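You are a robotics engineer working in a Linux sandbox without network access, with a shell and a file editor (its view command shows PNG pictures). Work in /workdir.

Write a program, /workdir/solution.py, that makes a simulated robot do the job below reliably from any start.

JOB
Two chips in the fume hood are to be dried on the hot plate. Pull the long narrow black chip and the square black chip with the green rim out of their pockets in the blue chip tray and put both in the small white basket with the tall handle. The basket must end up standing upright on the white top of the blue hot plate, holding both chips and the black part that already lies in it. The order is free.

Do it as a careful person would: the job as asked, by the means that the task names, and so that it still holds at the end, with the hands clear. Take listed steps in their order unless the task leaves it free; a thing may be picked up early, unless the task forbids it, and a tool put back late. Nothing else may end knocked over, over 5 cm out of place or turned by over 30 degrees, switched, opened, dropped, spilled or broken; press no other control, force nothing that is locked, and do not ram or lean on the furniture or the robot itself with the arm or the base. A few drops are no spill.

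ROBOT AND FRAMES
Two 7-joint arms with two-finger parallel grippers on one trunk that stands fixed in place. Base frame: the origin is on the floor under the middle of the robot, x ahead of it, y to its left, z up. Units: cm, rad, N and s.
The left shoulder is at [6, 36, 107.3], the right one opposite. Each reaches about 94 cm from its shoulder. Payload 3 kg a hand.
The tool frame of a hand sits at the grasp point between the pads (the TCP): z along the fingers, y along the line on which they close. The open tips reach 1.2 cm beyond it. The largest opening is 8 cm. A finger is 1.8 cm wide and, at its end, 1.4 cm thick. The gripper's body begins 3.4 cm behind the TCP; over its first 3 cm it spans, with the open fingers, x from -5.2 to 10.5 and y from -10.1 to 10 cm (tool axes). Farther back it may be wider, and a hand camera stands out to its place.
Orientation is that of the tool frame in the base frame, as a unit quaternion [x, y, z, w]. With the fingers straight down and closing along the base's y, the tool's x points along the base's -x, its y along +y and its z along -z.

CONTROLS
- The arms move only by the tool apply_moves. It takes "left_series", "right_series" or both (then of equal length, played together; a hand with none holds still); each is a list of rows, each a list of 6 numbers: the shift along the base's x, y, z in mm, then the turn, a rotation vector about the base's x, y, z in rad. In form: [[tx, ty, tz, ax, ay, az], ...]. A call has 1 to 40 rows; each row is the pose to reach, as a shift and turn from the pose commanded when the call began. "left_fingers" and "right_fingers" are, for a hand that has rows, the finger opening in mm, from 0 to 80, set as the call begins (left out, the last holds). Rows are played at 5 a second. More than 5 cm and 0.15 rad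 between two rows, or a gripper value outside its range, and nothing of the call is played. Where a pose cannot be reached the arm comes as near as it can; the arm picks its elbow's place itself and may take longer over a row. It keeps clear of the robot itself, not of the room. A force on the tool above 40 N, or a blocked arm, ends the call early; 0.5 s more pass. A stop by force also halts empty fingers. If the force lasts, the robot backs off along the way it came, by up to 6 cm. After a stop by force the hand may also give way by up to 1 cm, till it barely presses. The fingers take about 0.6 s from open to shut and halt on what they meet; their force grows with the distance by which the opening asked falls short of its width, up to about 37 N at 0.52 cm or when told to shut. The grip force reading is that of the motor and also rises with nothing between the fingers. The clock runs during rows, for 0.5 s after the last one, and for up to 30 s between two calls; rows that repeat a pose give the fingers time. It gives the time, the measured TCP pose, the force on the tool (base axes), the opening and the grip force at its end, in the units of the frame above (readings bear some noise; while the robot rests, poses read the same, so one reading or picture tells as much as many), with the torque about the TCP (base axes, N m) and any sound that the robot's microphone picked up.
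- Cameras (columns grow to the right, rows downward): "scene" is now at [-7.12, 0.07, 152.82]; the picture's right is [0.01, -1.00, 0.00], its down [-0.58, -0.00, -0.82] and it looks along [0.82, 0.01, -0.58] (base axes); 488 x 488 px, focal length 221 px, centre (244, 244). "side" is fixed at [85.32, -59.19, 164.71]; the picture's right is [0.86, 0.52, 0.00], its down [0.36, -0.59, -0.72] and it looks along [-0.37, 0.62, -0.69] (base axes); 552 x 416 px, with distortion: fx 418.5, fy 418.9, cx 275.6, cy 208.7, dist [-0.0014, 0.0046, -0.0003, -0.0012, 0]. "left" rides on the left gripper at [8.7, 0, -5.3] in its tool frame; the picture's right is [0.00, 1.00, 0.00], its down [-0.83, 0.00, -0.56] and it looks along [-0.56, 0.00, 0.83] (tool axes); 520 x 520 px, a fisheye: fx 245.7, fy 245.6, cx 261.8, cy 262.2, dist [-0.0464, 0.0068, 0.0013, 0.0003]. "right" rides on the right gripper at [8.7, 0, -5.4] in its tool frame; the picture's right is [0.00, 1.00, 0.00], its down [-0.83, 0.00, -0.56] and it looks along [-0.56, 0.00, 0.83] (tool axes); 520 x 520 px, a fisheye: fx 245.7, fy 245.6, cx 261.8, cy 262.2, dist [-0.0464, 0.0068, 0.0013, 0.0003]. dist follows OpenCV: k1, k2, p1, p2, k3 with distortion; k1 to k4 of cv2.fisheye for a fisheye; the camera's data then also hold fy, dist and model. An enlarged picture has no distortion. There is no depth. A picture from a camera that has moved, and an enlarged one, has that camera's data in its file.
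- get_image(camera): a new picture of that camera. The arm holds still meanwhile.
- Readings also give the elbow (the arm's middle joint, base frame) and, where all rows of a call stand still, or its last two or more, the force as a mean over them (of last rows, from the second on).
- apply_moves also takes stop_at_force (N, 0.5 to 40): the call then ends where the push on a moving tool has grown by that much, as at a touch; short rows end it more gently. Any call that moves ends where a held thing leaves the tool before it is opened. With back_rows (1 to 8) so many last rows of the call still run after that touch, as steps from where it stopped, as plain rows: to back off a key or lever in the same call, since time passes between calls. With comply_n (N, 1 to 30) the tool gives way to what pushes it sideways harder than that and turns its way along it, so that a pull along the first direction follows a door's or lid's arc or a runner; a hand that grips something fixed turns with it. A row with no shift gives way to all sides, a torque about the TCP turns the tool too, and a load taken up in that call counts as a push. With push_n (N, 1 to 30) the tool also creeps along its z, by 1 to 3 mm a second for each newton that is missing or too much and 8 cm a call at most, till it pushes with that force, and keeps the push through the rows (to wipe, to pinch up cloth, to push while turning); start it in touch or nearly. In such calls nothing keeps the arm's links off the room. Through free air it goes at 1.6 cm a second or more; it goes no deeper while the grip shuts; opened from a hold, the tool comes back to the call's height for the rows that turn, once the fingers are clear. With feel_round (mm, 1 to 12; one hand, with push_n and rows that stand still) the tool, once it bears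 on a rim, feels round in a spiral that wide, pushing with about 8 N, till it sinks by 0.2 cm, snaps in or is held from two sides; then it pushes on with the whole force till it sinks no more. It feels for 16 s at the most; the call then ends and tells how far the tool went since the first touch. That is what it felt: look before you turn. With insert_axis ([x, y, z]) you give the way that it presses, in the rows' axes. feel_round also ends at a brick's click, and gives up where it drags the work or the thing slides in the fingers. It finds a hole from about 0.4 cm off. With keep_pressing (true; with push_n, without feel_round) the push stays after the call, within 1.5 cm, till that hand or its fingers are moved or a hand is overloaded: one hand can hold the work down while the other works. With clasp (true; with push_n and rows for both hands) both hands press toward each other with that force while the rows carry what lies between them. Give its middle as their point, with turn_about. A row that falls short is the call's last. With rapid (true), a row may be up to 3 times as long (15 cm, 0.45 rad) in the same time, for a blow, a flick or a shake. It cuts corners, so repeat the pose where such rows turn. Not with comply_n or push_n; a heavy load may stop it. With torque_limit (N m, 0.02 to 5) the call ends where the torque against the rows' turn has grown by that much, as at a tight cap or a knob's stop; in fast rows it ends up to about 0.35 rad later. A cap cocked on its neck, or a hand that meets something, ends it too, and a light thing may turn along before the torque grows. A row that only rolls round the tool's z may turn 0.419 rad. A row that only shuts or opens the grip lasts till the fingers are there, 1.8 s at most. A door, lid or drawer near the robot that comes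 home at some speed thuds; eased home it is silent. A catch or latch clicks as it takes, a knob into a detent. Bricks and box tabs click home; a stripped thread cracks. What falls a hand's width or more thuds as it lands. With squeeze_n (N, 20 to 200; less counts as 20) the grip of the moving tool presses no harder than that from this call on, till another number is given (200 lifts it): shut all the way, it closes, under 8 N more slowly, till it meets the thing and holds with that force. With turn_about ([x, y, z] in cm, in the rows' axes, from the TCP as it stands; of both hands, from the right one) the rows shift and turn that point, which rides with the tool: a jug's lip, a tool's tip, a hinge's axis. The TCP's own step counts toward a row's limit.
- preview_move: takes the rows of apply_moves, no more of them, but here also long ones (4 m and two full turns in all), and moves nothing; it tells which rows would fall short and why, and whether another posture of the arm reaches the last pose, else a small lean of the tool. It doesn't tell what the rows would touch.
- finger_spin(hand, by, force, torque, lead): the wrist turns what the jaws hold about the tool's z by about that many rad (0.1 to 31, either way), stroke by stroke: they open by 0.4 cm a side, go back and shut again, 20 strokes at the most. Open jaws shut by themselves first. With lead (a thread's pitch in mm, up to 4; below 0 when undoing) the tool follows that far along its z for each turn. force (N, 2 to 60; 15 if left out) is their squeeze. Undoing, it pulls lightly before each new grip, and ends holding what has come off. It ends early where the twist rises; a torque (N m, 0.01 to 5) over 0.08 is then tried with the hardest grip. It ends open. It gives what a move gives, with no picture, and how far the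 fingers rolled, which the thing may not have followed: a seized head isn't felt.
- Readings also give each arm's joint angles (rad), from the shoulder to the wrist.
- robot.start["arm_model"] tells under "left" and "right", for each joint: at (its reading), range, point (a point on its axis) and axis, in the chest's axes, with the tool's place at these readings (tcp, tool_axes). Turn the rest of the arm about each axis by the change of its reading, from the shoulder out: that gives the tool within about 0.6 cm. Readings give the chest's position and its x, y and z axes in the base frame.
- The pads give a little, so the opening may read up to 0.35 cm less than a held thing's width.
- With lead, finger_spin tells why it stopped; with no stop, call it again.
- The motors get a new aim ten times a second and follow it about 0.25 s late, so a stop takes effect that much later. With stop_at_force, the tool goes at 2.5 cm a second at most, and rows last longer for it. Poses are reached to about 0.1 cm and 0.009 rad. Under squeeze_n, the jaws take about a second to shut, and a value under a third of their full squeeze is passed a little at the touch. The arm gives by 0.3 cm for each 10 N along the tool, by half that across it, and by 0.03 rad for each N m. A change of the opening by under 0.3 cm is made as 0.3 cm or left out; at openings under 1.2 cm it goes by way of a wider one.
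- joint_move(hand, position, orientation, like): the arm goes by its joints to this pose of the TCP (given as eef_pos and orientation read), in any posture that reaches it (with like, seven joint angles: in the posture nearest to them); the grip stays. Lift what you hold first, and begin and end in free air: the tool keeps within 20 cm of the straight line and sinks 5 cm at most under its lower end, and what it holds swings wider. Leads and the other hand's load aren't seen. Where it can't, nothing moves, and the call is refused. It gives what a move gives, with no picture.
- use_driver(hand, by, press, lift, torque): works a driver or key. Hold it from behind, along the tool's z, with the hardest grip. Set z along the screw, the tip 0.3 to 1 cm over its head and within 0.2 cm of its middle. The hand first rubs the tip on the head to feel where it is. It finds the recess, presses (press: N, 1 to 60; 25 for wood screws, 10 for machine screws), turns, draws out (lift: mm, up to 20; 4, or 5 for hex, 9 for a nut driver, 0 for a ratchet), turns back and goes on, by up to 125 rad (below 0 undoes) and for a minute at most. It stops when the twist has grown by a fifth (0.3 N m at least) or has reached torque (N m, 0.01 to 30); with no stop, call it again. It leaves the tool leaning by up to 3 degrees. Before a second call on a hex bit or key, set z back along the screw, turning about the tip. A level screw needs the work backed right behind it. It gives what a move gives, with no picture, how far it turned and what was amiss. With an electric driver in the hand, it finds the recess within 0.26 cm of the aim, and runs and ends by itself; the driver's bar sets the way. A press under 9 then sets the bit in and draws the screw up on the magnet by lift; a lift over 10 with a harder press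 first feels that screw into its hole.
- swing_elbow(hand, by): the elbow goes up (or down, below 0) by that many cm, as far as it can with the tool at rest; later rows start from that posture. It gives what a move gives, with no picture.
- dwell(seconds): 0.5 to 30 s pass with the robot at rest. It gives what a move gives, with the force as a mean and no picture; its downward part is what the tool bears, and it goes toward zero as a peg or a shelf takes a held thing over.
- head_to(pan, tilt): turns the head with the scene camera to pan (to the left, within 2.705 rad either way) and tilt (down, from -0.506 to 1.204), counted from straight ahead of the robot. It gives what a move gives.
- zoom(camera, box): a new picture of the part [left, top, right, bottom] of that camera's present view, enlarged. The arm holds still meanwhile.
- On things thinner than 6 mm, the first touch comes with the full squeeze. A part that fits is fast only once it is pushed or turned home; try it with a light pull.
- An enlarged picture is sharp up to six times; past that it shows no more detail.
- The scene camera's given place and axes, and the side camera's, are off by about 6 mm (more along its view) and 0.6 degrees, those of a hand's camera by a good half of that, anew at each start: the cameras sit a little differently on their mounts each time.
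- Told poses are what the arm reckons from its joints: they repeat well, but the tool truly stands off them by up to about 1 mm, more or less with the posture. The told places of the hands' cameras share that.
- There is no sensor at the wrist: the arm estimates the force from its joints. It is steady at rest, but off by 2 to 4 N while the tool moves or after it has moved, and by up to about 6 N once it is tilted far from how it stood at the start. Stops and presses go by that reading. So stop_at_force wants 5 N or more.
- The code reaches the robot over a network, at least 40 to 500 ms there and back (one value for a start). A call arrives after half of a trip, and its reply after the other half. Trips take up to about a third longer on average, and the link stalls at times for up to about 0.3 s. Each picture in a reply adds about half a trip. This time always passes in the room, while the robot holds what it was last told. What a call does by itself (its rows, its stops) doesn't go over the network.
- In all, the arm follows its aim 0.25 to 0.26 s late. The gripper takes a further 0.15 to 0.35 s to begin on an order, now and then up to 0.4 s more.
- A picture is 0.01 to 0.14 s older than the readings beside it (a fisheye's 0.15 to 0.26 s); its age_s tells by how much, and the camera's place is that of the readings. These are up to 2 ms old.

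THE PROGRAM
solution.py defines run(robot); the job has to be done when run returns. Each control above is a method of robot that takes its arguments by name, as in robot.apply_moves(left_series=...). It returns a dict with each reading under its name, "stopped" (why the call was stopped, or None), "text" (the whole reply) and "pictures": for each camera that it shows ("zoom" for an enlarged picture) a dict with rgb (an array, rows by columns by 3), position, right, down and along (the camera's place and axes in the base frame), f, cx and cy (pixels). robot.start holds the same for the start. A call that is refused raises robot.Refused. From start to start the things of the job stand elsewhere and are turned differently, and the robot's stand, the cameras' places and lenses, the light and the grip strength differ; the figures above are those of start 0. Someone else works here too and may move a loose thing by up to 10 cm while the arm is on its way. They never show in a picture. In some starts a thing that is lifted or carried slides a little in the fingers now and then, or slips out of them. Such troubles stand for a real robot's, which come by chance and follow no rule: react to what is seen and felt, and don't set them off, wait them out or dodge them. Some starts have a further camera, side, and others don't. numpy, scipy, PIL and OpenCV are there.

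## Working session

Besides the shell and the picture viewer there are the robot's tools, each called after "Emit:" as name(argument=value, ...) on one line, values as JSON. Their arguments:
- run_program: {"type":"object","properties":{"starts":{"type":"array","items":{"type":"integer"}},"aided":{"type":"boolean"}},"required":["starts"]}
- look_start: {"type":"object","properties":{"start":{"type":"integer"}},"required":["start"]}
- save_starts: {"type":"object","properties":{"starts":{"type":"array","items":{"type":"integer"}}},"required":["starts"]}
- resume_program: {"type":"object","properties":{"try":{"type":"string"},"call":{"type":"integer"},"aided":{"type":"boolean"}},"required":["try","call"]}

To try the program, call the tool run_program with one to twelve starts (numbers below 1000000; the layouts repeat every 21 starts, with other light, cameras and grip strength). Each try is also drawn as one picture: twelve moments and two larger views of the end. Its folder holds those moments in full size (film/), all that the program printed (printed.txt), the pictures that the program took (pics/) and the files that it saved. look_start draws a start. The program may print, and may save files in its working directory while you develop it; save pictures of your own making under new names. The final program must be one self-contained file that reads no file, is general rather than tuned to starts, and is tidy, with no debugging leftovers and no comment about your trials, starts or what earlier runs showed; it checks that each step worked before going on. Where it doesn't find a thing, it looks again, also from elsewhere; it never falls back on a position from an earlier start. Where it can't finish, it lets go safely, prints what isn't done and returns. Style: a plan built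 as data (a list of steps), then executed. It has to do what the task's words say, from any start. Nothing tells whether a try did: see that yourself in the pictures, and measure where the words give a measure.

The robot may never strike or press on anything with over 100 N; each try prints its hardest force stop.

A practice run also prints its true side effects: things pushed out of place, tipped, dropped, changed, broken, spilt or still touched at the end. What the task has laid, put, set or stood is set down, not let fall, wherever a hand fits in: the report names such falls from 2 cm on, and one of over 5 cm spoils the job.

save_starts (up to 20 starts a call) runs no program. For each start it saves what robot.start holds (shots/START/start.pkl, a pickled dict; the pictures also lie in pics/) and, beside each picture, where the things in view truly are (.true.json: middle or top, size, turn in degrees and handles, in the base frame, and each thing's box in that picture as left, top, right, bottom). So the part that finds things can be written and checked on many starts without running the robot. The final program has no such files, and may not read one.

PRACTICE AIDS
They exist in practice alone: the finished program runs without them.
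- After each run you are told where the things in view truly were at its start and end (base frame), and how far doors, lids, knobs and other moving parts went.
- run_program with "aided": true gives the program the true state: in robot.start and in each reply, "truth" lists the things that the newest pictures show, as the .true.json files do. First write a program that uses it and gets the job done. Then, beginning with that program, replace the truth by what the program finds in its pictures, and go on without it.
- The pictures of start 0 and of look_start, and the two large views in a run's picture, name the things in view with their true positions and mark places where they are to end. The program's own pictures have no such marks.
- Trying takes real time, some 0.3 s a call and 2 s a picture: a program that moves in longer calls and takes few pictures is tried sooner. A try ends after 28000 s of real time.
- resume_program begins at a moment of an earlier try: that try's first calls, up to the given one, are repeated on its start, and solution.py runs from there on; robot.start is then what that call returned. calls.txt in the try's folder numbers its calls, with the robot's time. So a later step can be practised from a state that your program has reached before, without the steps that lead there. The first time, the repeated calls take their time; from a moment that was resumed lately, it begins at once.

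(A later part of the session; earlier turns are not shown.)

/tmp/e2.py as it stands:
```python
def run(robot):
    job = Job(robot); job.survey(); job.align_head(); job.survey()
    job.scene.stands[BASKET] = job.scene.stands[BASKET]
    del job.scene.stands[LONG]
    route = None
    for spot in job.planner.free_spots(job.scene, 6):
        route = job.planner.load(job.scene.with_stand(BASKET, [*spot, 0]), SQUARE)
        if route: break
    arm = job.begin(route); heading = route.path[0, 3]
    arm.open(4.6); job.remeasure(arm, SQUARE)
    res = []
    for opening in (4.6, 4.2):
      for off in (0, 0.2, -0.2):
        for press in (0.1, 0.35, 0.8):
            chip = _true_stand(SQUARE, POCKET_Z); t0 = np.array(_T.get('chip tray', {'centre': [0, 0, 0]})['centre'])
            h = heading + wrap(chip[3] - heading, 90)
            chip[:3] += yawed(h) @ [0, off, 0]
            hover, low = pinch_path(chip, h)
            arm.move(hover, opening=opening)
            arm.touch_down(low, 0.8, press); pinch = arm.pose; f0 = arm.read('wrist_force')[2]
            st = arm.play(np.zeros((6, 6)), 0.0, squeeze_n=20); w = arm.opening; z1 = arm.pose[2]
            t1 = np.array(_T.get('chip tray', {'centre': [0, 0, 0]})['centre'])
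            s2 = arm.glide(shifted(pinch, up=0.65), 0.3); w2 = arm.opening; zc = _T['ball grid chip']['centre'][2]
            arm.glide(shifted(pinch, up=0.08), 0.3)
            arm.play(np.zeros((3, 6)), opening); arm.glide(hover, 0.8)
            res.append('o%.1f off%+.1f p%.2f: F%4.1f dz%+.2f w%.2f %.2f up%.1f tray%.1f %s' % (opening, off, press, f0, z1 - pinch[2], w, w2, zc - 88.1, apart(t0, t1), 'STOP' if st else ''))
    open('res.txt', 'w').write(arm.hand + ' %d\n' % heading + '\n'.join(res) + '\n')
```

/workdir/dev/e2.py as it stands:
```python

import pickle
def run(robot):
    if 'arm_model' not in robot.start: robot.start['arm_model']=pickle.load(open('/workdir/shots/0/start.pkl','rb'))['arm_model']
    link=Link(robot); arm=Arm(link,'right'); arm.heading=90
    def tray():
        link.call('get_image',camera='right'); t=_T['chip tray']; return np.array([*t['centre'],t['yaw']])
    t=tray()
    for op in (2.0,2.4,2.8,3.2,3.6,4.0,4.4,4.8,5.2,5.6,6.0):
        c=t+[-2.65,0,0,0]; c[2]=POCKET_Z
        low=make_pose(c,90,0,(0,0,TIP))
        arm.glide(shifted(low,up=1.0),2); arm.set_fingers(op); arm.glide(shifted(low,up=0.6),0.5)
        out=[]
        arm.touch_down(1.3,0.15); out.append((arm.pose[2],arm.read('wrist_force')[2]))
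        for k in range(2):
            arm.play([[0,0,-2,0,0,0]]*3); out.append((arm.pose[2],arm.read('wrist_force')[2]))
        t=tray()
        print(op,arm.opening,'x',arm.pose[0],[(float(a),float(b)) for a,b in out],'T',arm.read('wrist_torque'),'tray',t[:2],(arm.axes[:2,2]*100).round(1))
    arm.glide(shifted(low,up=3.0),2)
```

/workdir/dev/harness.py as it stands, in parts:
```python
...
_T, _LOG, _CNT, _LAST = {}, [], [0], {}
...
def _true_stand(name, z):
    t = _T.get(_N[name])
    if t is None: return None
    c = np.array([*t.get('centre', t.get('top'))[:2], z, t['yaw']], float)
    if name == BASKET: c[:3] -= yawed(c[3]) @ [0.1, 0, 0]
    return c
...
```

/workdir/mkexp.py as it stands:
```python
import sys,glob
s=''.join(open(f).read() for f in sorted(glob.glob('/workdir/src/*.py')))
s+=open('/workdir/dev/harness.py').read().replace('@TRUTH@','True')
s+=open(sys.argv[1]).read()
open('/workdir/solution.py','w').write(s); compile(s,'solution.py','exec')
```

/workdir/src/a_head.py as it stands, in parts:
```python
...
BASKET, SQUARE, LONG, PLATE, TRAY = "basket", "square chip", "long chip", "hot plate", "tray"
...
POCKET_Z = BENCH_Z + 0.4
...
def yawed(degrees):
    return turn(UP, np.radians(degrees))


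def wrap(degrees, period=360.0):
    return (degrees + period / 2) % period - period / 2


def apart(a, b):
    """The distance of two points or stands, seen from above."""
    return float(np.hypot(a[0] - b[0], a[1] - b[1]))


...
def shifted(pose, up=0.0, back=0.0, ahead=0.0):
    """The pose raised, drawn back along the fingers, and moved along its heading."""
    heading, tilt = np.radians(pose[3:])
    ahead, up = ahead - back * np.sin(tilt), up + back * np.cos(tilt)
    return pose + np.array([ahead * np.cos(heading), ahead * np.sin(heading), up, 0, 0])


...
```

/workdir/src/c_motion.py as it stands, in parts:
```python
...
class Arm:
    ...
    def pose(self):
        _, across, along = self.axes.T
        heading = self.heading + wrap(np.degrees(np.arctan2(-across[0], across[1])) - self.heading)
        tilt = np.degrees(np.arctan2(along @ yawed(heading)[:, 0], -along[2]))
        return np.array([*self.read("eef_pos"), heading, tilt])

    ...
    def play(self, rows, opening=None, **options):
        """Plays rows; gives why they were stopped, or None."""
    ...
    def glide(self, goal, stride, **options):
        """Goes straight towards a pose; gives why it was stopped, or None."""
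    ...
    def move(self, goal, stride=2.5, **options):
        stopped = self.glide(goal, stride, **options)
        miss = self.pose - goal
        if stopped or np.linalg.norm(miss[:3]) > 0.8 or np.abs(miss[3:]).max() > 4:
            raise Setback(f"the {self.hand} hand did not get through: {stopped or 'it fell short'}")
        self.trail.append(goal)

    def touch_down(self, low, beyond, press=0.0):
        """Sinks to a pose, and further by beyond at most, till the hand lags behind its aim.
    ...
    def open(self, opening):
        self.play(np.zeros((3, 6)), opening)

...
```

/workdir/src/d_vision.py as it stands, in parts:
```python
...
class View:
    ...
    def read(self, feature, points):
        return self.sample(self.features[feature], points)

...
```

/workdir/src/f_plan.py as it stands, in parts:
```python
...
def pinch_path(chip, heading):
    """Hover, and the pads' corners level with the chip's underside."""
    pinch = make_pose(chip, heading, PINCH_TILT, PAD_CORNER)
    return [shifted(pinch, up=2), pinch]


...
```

Emit:
run_program(starts=[58,63,60], aided=true)

```text
start 58: the program ran to its end; ended at 373 s after 253 calls; force stops 0; side effects: out tray was pushed out of place; chip4 is still touched; out tray is still touched; picture: runs/022_start58/film.png
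truly, at the start (base frame, cm): long chip middle [64.0, -2.0, 88.5], turned -42.0 degrees; dipping basket middle [86.3, -25.6, 95.2], turned 93.0 degrees; ball grid chip middle [62.5, -6.0, 88.1], turned -90.0 degrees; blue hot plate top top [75.0, 27.0, 97.0], turned -90.0 degrees; blue hot plate heat dial middle [61.7, 20.6, 92.2], turned to 0.0 degrees (shut 0.0, open 240.0)
truly, at the end (base frame, cm): long chip middle [70.3, -0.3, 90.4], turned -57.0 degrees; dipping basket middle [86.3, -25.6, 95.2], turned 93.0 degrees; ball grid chip middle [69.9, -4.4, 90.1], turned -90.0 degrees; blue hot plate top top [75.0, 27.0, 97.0], turned -90.0 degrees; chip tray middle [73.3, 0.5, 89.8], turned -90.0 degrees; blue hot plate heat dial middle [61.7, 20.6, 92.2], turned to 0.0 degrees (shut 0.0, open 240.0); power module middle [86.3, -25.7, 88.6], turned 93.0 degrees; blue hot plate middle [74.0, 27.0, 92.2], turned -90.0 degrees; blue hot plate power switch middle [62.2, 34.4, 92.5], turned to -13.0 degrees (shut -13.0, open 13.0); beaker middle [85.0, -43.0, 92.3], turned -90.0 degrees; conical flask middle [103.0, -30.0, 94.5], turned -90.0 degrees
truly, parts that move: blue hot plate heat dial turns from 0 (shut) to 240 (open) degrees: 0 at the start, 0 to 0 on the way, 0 at the end; blue hot plate power switch turns from -13 (shut) to 13 (open) degrees: -13 at the start, -13 to -13 on the way, -13 at the end

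start 63: the program ran to its end; ended at 402 s after 247 calls; force stops 0; side effects: out tray was pushed out of place; chip4 is still touched; out tray is still touched; picture: runs/022_start63/film.png
truly, at the start (base frame, cm): long chip middle [62.7, -7.2, 88.5], turned -35.0 degrees; dipping basket middle [65.6, -30.6, 95.2], turned -19.0 degrees; ball grid chip middle [57.5, -11.0, 88.1], turned -90.0 degrees; blue hot plate top top [70.0, 22.0, 97.0], turned -90.0 degrees; blue hot plate heat dial middle [56.7, 15.6, 92.2], turned to 0.0 degrees (shut 0.0, open 240.0)
truly, at the end (base frame, cm): long chip middle [58.7, -7.9, 89.9], turned -89.0 degrees; dipping basket middle [65.6, -30.6, 95.2], turned -19.0 degrees; ball grid chip middle [53.2, -12.0, 89.9], turned -91.0 degrees; blue hot plate top top [70.0, 22.0, 97.0], turned -90.0 degrees; chip tray middle [55.3, -7.1, 89.5], turned -91.0 degrees; power module middle [65.5, -30.6, 88.6], turned -19.0 degrees; blue hot plate heat dial middle [56.7, 15.6, 92.2], turned to 0.0 degrees (shut 0.0, open 240.0); blue hot plate middle [69.0, 22.0, 92.2], turned -90.0 degrees; blue hot plate power switch middle [57.2, 29.4, 92.5], turned to -13.0 degrees (shut -13.0, open 13.0); beaker middle [80.0, -48.0, 92.3], turned -90.0 degrees
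truly, parts that move: blue hot plate heat dial turns from 0 (shut) to 240 (open) degrees: 0 at the start, 0 to 0 on the way, 0 at the end; blue hot plate power switch turns from -13 (shut) to 13 (open) degrees: -13 at the start, -13 to -13 on the way, -13 at the end

start 60: the program ran to its end; ended at 449 s after 250 calls; force stops 0; side effects: out tray was pushed out of place; chip4 is still touched; out tray is still touched; picture: runs/022_start60/film.png
truly, at the start (base frame, cm): long chip middle [50.3, -6.8, 88.6], turned -116.0 degrees; dipping basket middle [72.8, -19.0, 95.2], turned -32.0 degrees; ball grid chip middle [47.5, -11.0, 88.1], turned -90.0 degrees; blue hot plate top top [60.0, 22.0, 97.0], turned -90.0 degrees; blue hot plate heat dial middle [46.7, 15.6, 92.2], turned to 0.0 degrees (shut 0.0, open 240.0); blue hot plate power switch middle [47.2, 29.4, 92.5], turned to -13.0 degrees (shut -13.0, open 13.0)
truly, at the end (base frame, cm): long chip middle [56.6, -6.8, 90.4], turned -129.0 degrees; dipping basket middle [72.8, -19.0, 95.2], turned -32.0 degrees; ball grid chip middle [51.6, -11.1, 90.1], turned -91.0 degrees; blue hot plate top top [60.0, 22.0, 97.0], turned -90.0 degrees; chip tray middle [55.1, -6.0, 89.8], turned -91.0 degrees; power module middle [72.7, -18.9, 88.6], turned -32.0 degrees; blue hot plate heat dial middle [46.7, 15.6, 92.2], turned to 0.0 degrees (shut 0.0, open 240.0); blue hot plate middle [59.0, 22.0, 92.2], turned -90.0 degrees; blue hot plate power switch middle [47.2, 29.4, 92.5], turned to -13.0 degrees (shut -13.0, open 13.0); beaker middle [70.0, -48.0, 92.3], turned -90.0 degrees; conical flask middle [88.0, -35.0, 94.5], turned -90.0 degrees
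truly, parts that move: blue hot plate heat dial turns from 0 (shut) to 240 (open) degrees: 0 at the start, 0 to 0 on the way, 0 at the end; blue hot plate power switch turns from -13 (shut) to 13 (open) degrees: -13 at the start, -13 to -13 on the way, -13 at the end; first fume hood nitrogen valve turns from 0 (shut) to 90 (open) degrees: 0 at the start, 0 to 0 on the way, 0 at the end
```

```bash
cd /workdir && paste runs/022_start*/res.txt | sed 's/\to4.[0-9] off.... p....:/ |/g'
```

```text
left -90	left -89	left -90
o4.6 off+0.0 p0.10: F 1.5 dz+0.03 w3.38 3.38 up0.6 tray0.1  | F 4.3 dz+0.00 w3.38 1.87 up0.0 tray0.5  | F 5.3 dz-0.03 w3.40 3.40 up0.7 tray0.0 
o4.6 off+0.0 p0.35: F 6.4 dz+0.00 w3.38 3.38 up0.7 tray0.6  | F 9.8 dz-0.01 w3.38 3.38 up0.6 tray0.1  | F 6.2 dz-0.03 w3.40 3.40 up0.7 tray0.3 
o4.6 off+0.0 p0.80: F12.1 dz-0.13 w3.80 3.80 up1.1 tray0.4  | F16.8 dz-0.01 w3.38 3.38 up0.6 tray0.3  | F15.6 dz+0.03 w3.40 3.40 up0.7 tray0.5 
o4.6 off+0.2 p0.10: F 1.5 dz-0.01 w3.80 3.80 up0.7 tray0.4  | F 3.8 dz+0.00 w3.38 3.38 up0.7 tray0.2  | F 4.7 dz+0.04 w3.40 2.92 up0.0 tray0.1 
o4.6 off+0.2 p0.35: F 5.6 dz+0.01 w3.80 3.80 up0.7 tray0.4  | F 9.4 dz+0.01 w3.38 3.38 up0.7 tray0.3  | F 6.0 dz+0.06 w3.40 3.40 up0.5 tray0.3 
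o4.6 off+0.2 p0.80: F10.8 dz+0.01 w3.83 3.83 up0.7 tray0.4  | F14.9 dz-0.04 w3.38 3.38 up0.8 tray0.0  | F12.1 dz-0.09 w3.81 3.81 up0.9 tray0.1 
o4.6 off-0.2 p0.10: F 1.7 dz-0.01 w3.80 3.80 up0.7 tray0.1  | F 4.5 dz+0.00 w3.38 3.38 up0.7 tray0.2  | F 5.7 dz+0.00 w3.81 3.81 up0.6 tray0.3 
o4.6 off-0.2 p0.35: F 6.8 dz+0.02 w3.82 3.82 up0.6 tray0.1  | F 6.6 dz+0.07 w3.38 3.38 up0.6 tray0.1  | F 8.2 dz+0.00 w3.81 3.81 up0.6 tray0.4 
o4.6 off-0.2 p0.80: F11.3 dz-0.01 w3.83 3.82 up0.7 tray0.2  | F13.7 dz-0.07 w3.82 3.82 up1.0 tray0.1  | F16.2 dz+0.01 w3.81 3.81 up0.7 tray0.2 
o4.2 off+0.0 p0.10: F 2.8 dz+0.00 w3.82 3.82 up0.7 tray0.2  | F 3.9 dz+0.01 w3.82 3.82 up0.6 tray0.2  | F 5.8 dz+0.01 w3.81 3.81 up0.6 tray0.2 
o4.2 off+0.0 p0.35: F 6.2 dz-0.02 w3.82 3.82 up0.7 tray0.1  | F 7.3 dz-0.02 w3.82 3.82 up0.7 tray0.4  | F 5.8 dz+0.01 w3.81 3.81 up0.6 tray0.1 
o4.2 off+0.0 p0.80: F11.9 dz+0.00 w3.83 3.82 up0.7 tray0.4  | F15.9 dz-0.01 w3.82 3.82 up0.7 tray0.4  | F15.2 dz+0.01 w3.81 3.81 up0.6 tray0.1 
o4.2 off+0.2 p0.10: F 2.1 dz+0.00 w3.80 3.80 up0.6 tray0.4  | F 4.6 dz+0.01 w3.82 3.82 up0.6 tray0.5  | F 3.5 dz+0.00 w3.81 3.81 up0.6 tray0.1 
o4.2 off+0.2 p0.35: F 4.3 dz+0.00 w3.80 3.80 up0.7 tray0.5  | F 8.1 dz+0.00 w3.82 3.82 up0.7 tray0.4  | F 7.1 dz+0.00 w3.81 3.81 up0.6 tray0.2 
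o4.2 off+0.2 p0.80: F10.3 dz+0.00 w3.83 3.83 up0.7 tray0.4  | F14.0 dz-0.01 w3.82 3.82 up0.7 tray0.6  | F13.2 dz+0.01 w3.81 3.81 up0.7 tray0.1 
o4.2 off-0.2 p0.10: F 2.4 dz-0.02 w3.82 3.80 up0.7 tray0.1  | F 4.1 dz+0.00 w3.82 3.82 up0.6 tray0.1  | F 3.1 dz+0.01 w3.81 3.81 up0.6 tray0.4 
o4.2 off-0.2 p0.35: F 4.5 dz+0.01 w3.82 3.82 up0.7 tray0.1  | F 8.1 dz+0.01 w3.82 3.82 up0.7 tray0.1  | F 7.4 dz+0.00 w3.81 3.81 up0.6 tray0.3 
o4.2 off-0.2 p0.80: F 9.4 dz-0.01 w3.83 3.80 up0.8 tray0.1  | F13.1 dz+0.00 w3.82 3.82 up0.6 tray0.1  | F13.7 dz+0.00 w3.81 3.81 up0.7 tray0.3 
```

```bash
cd /workdir && python3 - <<'E'
s=open('/tmp/e2.py').read()
a=s.index('    res = []')
s=s[:a]+'''    res = []
    for off in (0, 0.2, -0.2):
      for opening in (4.1, 4.4):
        for press in (0.2, 0.35, 0.5):
            chip = _true_stand(SQUARE, POCKET_Z); t0 = np.array(_T['chip tray']['centre']) if 'chip tray' in _T else chip[:3] + [2.5, 5, 0]
            h = heading + wrap(chip[3] - heading, 90)
            r0 = (yawed(-h) @ (chip[:3] - t0 + [2.5, 5, 0]))[1]
            chip[:3] += yawed(h) @ [0, off, 0]
            hover, low = pinch_path(chip, h)
            arm.move(hover, opening=opening)
            arm.touch_down(low, 0.8, press); pinch = arm.pose; f0 = arm.read('wrist_force')[2]
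            st = arm.play(np.zeros((6, 6)), 0.0, squeeze_n=20); w = arm.opening; z1 = arm.pose[2]
            t1 = np.array(_T['chip tray']['centre']) if 'chip tray' in _T else t0
            s2 = arm.glide(shifted(pinch, up=0.65), 0.3); w2 = arm.opening; c = np.array(_T['ball grid chip']['centre']); zc = c[2]
            res.append('o%.1f off%+.1f p%.2f: r%+.1f F%4.1f dz%+.2f w%.2f %.2f up%.1f tray%.1f %s' % (opening, off, press, r0, f0, z1 - pinch[2], w, w2, zc - 88.1, apart(t0, t1), 'STOP' if st else ''))
            open('res.txt', 'w').write(arm.hand + ' %d\\n' % heading + '\\n'.join(res) + '\\n')
            if w > 3.7: return
            if 'chip tray' in _T:
                ty = _T['chip tray']['yaw'] + 90
                goal = np.array(_T['chip tray']['centre']) + yawed(ty) @ [-2.5, -5, 0]
                pinch[:2] += (goal - c)[:2]; pinch[3] = heading + wrap(ty - heading, 90)
            arm.glide(shifted(pinch, up=0.65), 0.3)
            arm.glide(shifted(pinch, up=0.1), 0.3)
            arm.play(np.zeros((3, 6)), 4.2); arm.glide(hover, 0.8)
'''
open('/tmp/e2.py','w').write(s)
E
python3 mkexp.py /tmp/e2.py
```

```text
(no output)
```

Emit:
run_program(starts=[58,63,60,45], aided=true)

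```text
start 58: the program ran to its end; ended at 137 s after 95 calls; force stops 0; side effects: none; picture: runs/023_start58/film.png
truly, at the start (base frame, cm): long chip middle [64.0, -2.0, 88.5], turned -42.0 degrees; dipping basket middle [86.3, -25.6, 95.2], turned 93.0 degrees; ball grid chip middle [62.5, -6.0, 88.1], turned -90.0 degrees; blue hot plate top top [75.0, 27.0, 97.0], turned -90.0 degrees; blue hot plate heat dial middle [61.7, 20.6, 92.2], turned to 0.0 degrees (shut 0.0, open 240.0)
truly, at the end (base frame, cm): long chip middle [62.2, -1.9, 88.5], turned -47.0 degrees; dipping basket middle [86.3, -25.6, 95.2], turned 93.0 degrees; ball grid chip middle [59.9, -5.7, 88.1], turned -96.0 degrees; blue hot plate top top [75.0, 27.0, 97.0], turned -90.0 degrees; chip tray middle [63.7, -1.1, 87.8], turned -96.0 degrees; blue hot plate heat dial middle [61.7, 20.6, 92.2], turned to 0.0 degrees (shut 0.0, open 240.0); power module middle [86.3, -25.7, 88.6], turned 93.0 degrees; blue hot plate middle [74.0, 27.0, 92.2], turned -90.0 degrees; blue hot plate power switch middle [62.2, 34.4, 92.5], turned to -13.0 degrees (shut -13.0, open 13.0); beaker middle [85.0, -43.0, 92.3], turned -90.0 degrees
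truly, parts that move: blue hot plate heat dial turns from 0 (shut) to 240 (open) degrees: 0 at the start, 0 to 0 on the way, 0 at the end; blue hot plate power switch turns from -13 (shut) to 13 (open) degrees: -13 at the start, -13 to -13 on the way, -13 at the end

start 63: the program ran to its end; ended at 409 s after 252 calls; force stops 0; side effects: none; picture: runs/023_start63/film.png
truly, at the start (base frame, cm): long chip middle [62.7, -7.2, 88.5], turned -35.0 degrees; dipping basket middle [65.6, -30.6, 95.2], turned -19.0 degrees; ball grid chip middle [57.5, -11.0, 88.1], turned -90.0 degrees; blue hot plate top top [70.0, 22.0, 97.0], turned -90.0 degrees; blue hot plate heat dial middle [56.7, 15.6, 92.2], turned to 0.0 degrees (shut 0.0, open 240.0)
truly, at the end (base frame, cm): long chip middle [66.9, -6.7, 88.5], turned -69.0 degrees; dipping basket middle [65.6, -30.6, 95.2], turned -19.0 degrees; ball grid chip middle [60.7, -10.9, 88.1], turned -88.0 degrees; blue hot plate top top [70.0, 22.0, 97.0], turned -90.0 degrees; chip tray middle [63.0, -5.9, 87.8], turned -88.0 degrees; power module middle [65.5, -30.6, 88.6], turned -19.0 degrees; blue hot plate heat dial middle [56.7, 15.6, 92.2], turned to 0.0 degrees (shut 0.0, open 240.0); blue hot plate middle [69.0, 22.0, 92.2], turned -90.0 degrees; blue hot plate power switch middle [57.2, 29.4, 92.5], turned to -13.0 degrees (shut -13.0, open 13.0); beaker middle [80.0, -48.0, 92.3], turned -90.0 degrees; conical flask middle [98.0, -35.0, 94.5], turned -90.0 degrees
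truly, parts that move: blue hot plate heat dial turns from 0 (shut) to 240 (open) degrees: 0 at the start, 0 to 0 on the way, 0 at the end; blue hot plate power switch turns from -13 (shut) to 13 (open) degrees: -13 at the start, -13 to -13 on the way, -13 at the end

start 60: the program ran to its end; ended at 456 s after 256 calls; force stops 0; side effects: out tray was pushed out of place; picture: runs/023_start60/film.png
truly, at the start (base frame, cm): long chip middle [50.3, -6.8, 88.6], turned -116.0 degrees; dipping basket middle [72.8, -19.0, 95.2], turned -32.0 degrees; ball grid chip middle [47.5, -11.0, 88.1], turned -90.0 degrees; blue hot plate top top [60.0, 22.0, 97.0], turned -90.0 degrees; blue hot plate heat dial middle [46.7, 15.6, 92.2], turned to 0.0 degrees (shut 0.0, open 240.0); blue hot plate power switch middle [47.2, 29.4, 92.5], turned to -13.0 degrees (shut -13.0, open 13.0)
truly, at the end (base frame, cm): long chip middle [56.4, -6.4, 88.5], turned -133.0 degrees; dipping basket middle [72.8, -19.0, 95.2], turned -32.0 degrees; ball grid chip middle [53.4, -10.7, 88.1], turned -86.0 degrees; blue hot plate top top [60.0, 22.0, 97.0], turned -90.0 degrees; chip tray middle [55.5, -5.6, 87.8], turned -86.0 degrees; power module middle [72.7, -18.9, 88.6], turned -32.0 degrees; blue hot plate heat dial middle [46.7, 15.6, 92.2], turned to 0.0 degrees (shut 0.0, open 240.0); blue hot plate middle [59.0, 22.0, 92.2], turned -90.0 degrees; beaker middle [70.0, -48.0, 92.3], turned -90.0 degrees; blue hot plate power switch middle [47.2, 29.4, 92.5], turned to -13.0 degrees (shut -13.0, open 13.0); conical flask middle [88.0, -35.0, 94.5], turned -90.0 degrees
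truly, parts that move: blue hot plate heat dial turns from 0 (shut) to 240 (open) degrees: 0 at the start, 0 to 0 on the way, 0 at the end; blue hot plate power switch turns from -13 (shut) to 13 (open) degrees: -13 at the start, -13 to -13 on the way, -13 at the end; first fume hood nitrogen valve turns from 0 (shut) to 90 (open) degrees: 0 at the start, 0 to 0 on the way, 0 at the end

start 45: the program ran to its end; ended at 338 s after 255 calls; force stops 0; side effects: none; picture: runs/023_start45/film.png
truly, at the start (base frame, cm): long chip middle [58.2, -21.2, 88.3], turned -67.0 degrees; dipping basket middle [77.5, -32.6, 95.2], turned -124.0 degrees; ball grid chip middle [57.5, -26.0, 88.1], turned -90.0 degrees; blue hot plate top top [70.0, 7.0, 97.0], turned -90.0 degrees; chip tray middle [60.0, -21.0, 87.8], turned -90.0 degrees; blue hot plate heat dial middle [56.7, 0.6, 92.2], turned to 0.0 degrees (shut 0.0, open 240.0)
truly, at the end (base frame, cm): long chip middle [61.5, -21.5, 88.3], turned -65.0 degrees; dipping basket middle [77.5, -32.6, 95.2], turned -124.0 degrees; ball grid chip middle [62.8, -25.9, 88.1], turned -85.0 degrees; blue hot plate top top [70.0, 7.0, 97.0], turned -90.0 degrees; chip tray middle [64.9, -20.7, 87.8], turned -85.0 degrees; power module middle [77.6, -32.5, 88.6], turned -124.0 degrees; blue hot plate heat dial middle [56.7, 0.6, 92.2], turned to 0.0 degrees (shut 0.0, open 240.0); blue hot plate middle [69.0, 7.0, 92.2], turned -90.0 degrees; blue hot plate power switch middle [57.2, 14.4, 92.5], turned to -13.0 degrees (shut -13.0, open 13.0); beaker middle [80.0, -63.0, 92.3], turned -90.0 degrees; conical flask middle [98.0, -50.0, 94.5], turned -90.0 degrees
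truly, parts that move: blue hot plate heat dial turns from 0 (shut) to 240 (open) degrees: 0 at the start, 0 to 0 on the way, 0 at the end; first fume hood nitrogen valve turns from 0 (shut) to 90 (open) degrees: 0 at the start, 0 to 0 on the way, 0 at the end; first fume hood water valve turns from 0 (shut) to 90 (open) degrees: 0 at the start, 0 to 0 on the way, 0 at the end; blue hot plate power switch turns from -13 (shut) to 13 (open) degrees: -13 at the start, -13 to -13 on the way, -13 at the end
```

```bash
cd /workdir && paste runs/023_start*/res.txt | sed 's/\to4.[0-9] off.... p....:/ |/g; s/tray/t/g'
```

```text
left -90	left -90	left -89	left -89
o4.1 off+0.0 p0.20: r+0.0 F 4.8 dz-0.01 w3.41 3.41 up0.7 t0.2  | r+0.0 F 2.9 dz+0.00 w3.38 3.38 up0.7 t0.3  | r+0.0 F 5.4 dz-0.01 w3.38 3.38 up0.6 t0.3  | r+0.0 F 5.5 dz-0.01 w3.40 3.40 up0.6 t0.3 
o4.1 off+0.0 p0.35: r+0.0 F 4.5 dz-0.01 w3.41 3.41 up0.8 t0.4  | r-0.0 F 7.1 dz+0.00 w3.38 3.38 up0.7 t0.4  | r-0.0 F 9.5 dz-0.02 w3.38 3.38 up0.7 t0.3  | r+0.1 F 7.2 dz-0.01 w3.40 3.40 up0.7 t0.3 
o4.1 off+0.0 p0.50: r+0.1 F 7.3 dz-0.01 w3.41 3.41 up0.7 t0.3  | r+0.1 F 9.3 dz+0.03 w3.38 3.38 up0.6 t0.2  | r-0.0 F11.1 dz-0.01 w3.38 3.38 up0.7 t0.1  | r+0.1 F10.8 dz+0.01 w3.40 3.40 up0.7 t0.4 
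o4.4 off+0.0 p0.20: r+0.2 F 6.9 dz+0.00 w3.38 3.38 up0.6 t0.5  | r+0.0 F 4.4 dz+0.00 w3.38 0.00 up0.0 t0.5  | r+0.1 F 5.3 dz-0.01 w3.38 3.38 up0.7 t0.4  | r+0.2 F 5.8 dz-0.01 w3.40 3.40 up0.8 t0.2 
o4.4 off+0.0 p0.35: r+0.2 F 8.3 dz+0.00 w3.41 3.41 up0.6 t0.4  | r-1.0 F 6.3 dz+0.04 w3.80 0.00 up0.0 t0.2  | r+0.1 F 7.4 dz-0.01 w3.38 3.38 up0.7 t0.5  | r+0.1 F 8.5 dz-0.02 w3.40 3.40 up0.7 t0.4 
o4.4 off+0.0 p0.50: r+0.2 F10.0 dz-0.01 w3.41 3.41 up0.7 t0.5 	 | r+0.1 F12.3 dz-0.02 w3.38 3.38 up0.6 t0.5  | r+0.3 F12.3 dz-0.02 w3.40 3.40 up0.7 t0.2 
o4.1 off+0.2 p0.20: r+0.3 F 5.4 dz-0.01 w3.41 3.41 up0.7 t0.3 	 | r+0.3 F 5.6 dz-0.01 w3.38 3.38 up0.7 t0.3  | r+0.2 F 7.7 dz+0.00 w3.40 3.40 up0.6 t0.2 
o4.1 off+0.2 p0.35: r+0.1 F 7.9 dz+0.00 w3.41 3.41 up0.6 t0.2 	 | r+0.1 F 7.2 dz-0.01 w3.38 3.38 up0.8 t0.3  | r+0.1 F 9.0 dz+0.00 w3.40 3.40 up0.6 t0.2 
o4.1 off+0.2 p0.50: r+0.1 F 9.3 dz-0.02 w3.41 3.41 up0.7 t0.3 	 | r+0.2 F10.6 dz-0.01 w3.38 3.38 up0.7 t0.2  | r+0.2 F12.5 dz-0.01 w3.40 3.40 up0.7 t0.3 
o4.4 off+0.2 p0.20: r+0.1 F 5.2 dz+0.01 w3.38 3.38 up0.7 t0.1 	 | r+0.4 F 6.2 dz+0.00 w3.38 3.38 up0.6 t0.5  | r+0.2 F 6.4 dz-0.02 w3.40 3.40 up0.6 t0.5 
o4.4 off+0.2 p0.35: r+0.2 F 6.6 dz+0.00 w3.38 3.38 up0.7 t0.4 	 | r+0.2 F10.2 dz+0.02 w3.38 3.38 up0.6 t0.5  | r+0.3 F 7.3 dz-0.01 w3.40 3.40 up0.7 t0.3 
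o4.4 off+0.2 p0.50: r+0.1 F 9.3 dz+0.00 w3.38 3.38 up0.7 t0.4 	 | r+0.3 F11.2 dz-0.01 w3.38 3.38 up0.7 t0.2  | r+0.1 F10.7 dz-0.01 w3.40 3.40 up0.7 t0.1 
o4.1 off-0.2 p0.20: r+0.2 F 5.1 dz-0.01 w3.41 3.41 up0.7 t0.2 	 | r+0.4 F 4.8 dz-0.01 w3.38 3.38 up0.6 t0.0  | r+0.4 F 6.3 dz-0.01 w3.40 3.40 up0.6 t0.1 
o4.1 off-0.2 p0.35: r+0.1 F 7.2 dz+0.00 w3.41 3.41 up0.7 t0.2 	 | r+0.3 F 9.7 dz-0.06 w3.38 3.42 up0.7 t0.2  | r+0.1 F 6.4 dz-0.01 w3.40 3.40 up0.6 t0.2 
o4.1 off-0.2 p0.50: r+0.3 F 9.4 dz-0.03 w3.41 3.41 up0.7 t0.0 	 | r-0.1 F11.3 dz+0.00 w3.38 3.38 up0.6 t0.1  | r+0.2 F11.2 dz-0.03 w3.40 3.40 up0.7 t0.3 
o4.4 off-0.2 p0.20: r+0.4 F 5.6 dz+0.00 w3.41 3.38 up0.7 t0.4 	 | r+0.5 F 5.2 dz+0.00 w3.38 3.38 up0.6 t0.5  | r+0.2 F 5.6 dz-0.01 w3.40 2.92 up0.0 t0.5 
o4.4 off-0.2 p0.35: r+0.3 F 7.0 dz+0.00 w3.41 3.41 up0.7 t0.3 	 | r+0.3 F 6.1 dz-0.02 w3.38 3.38 up0.7 t0.2  | r-0.5 F 5.8 dz+0.02 w3.40 3.40 up0.7 t0.1 
o4.4 off-0.2 p0.50: r+0.4 F11.0 dz+0.00 w3.41 3.38 up0.7 t0.4 	 | r+0.4 F11.0 dz+0.01 w3.38 3.38 up0.6 t0.5  | r+0.3 F10.6 dz-0.04 w3.40 3.40 up0.6 t0.0 
```

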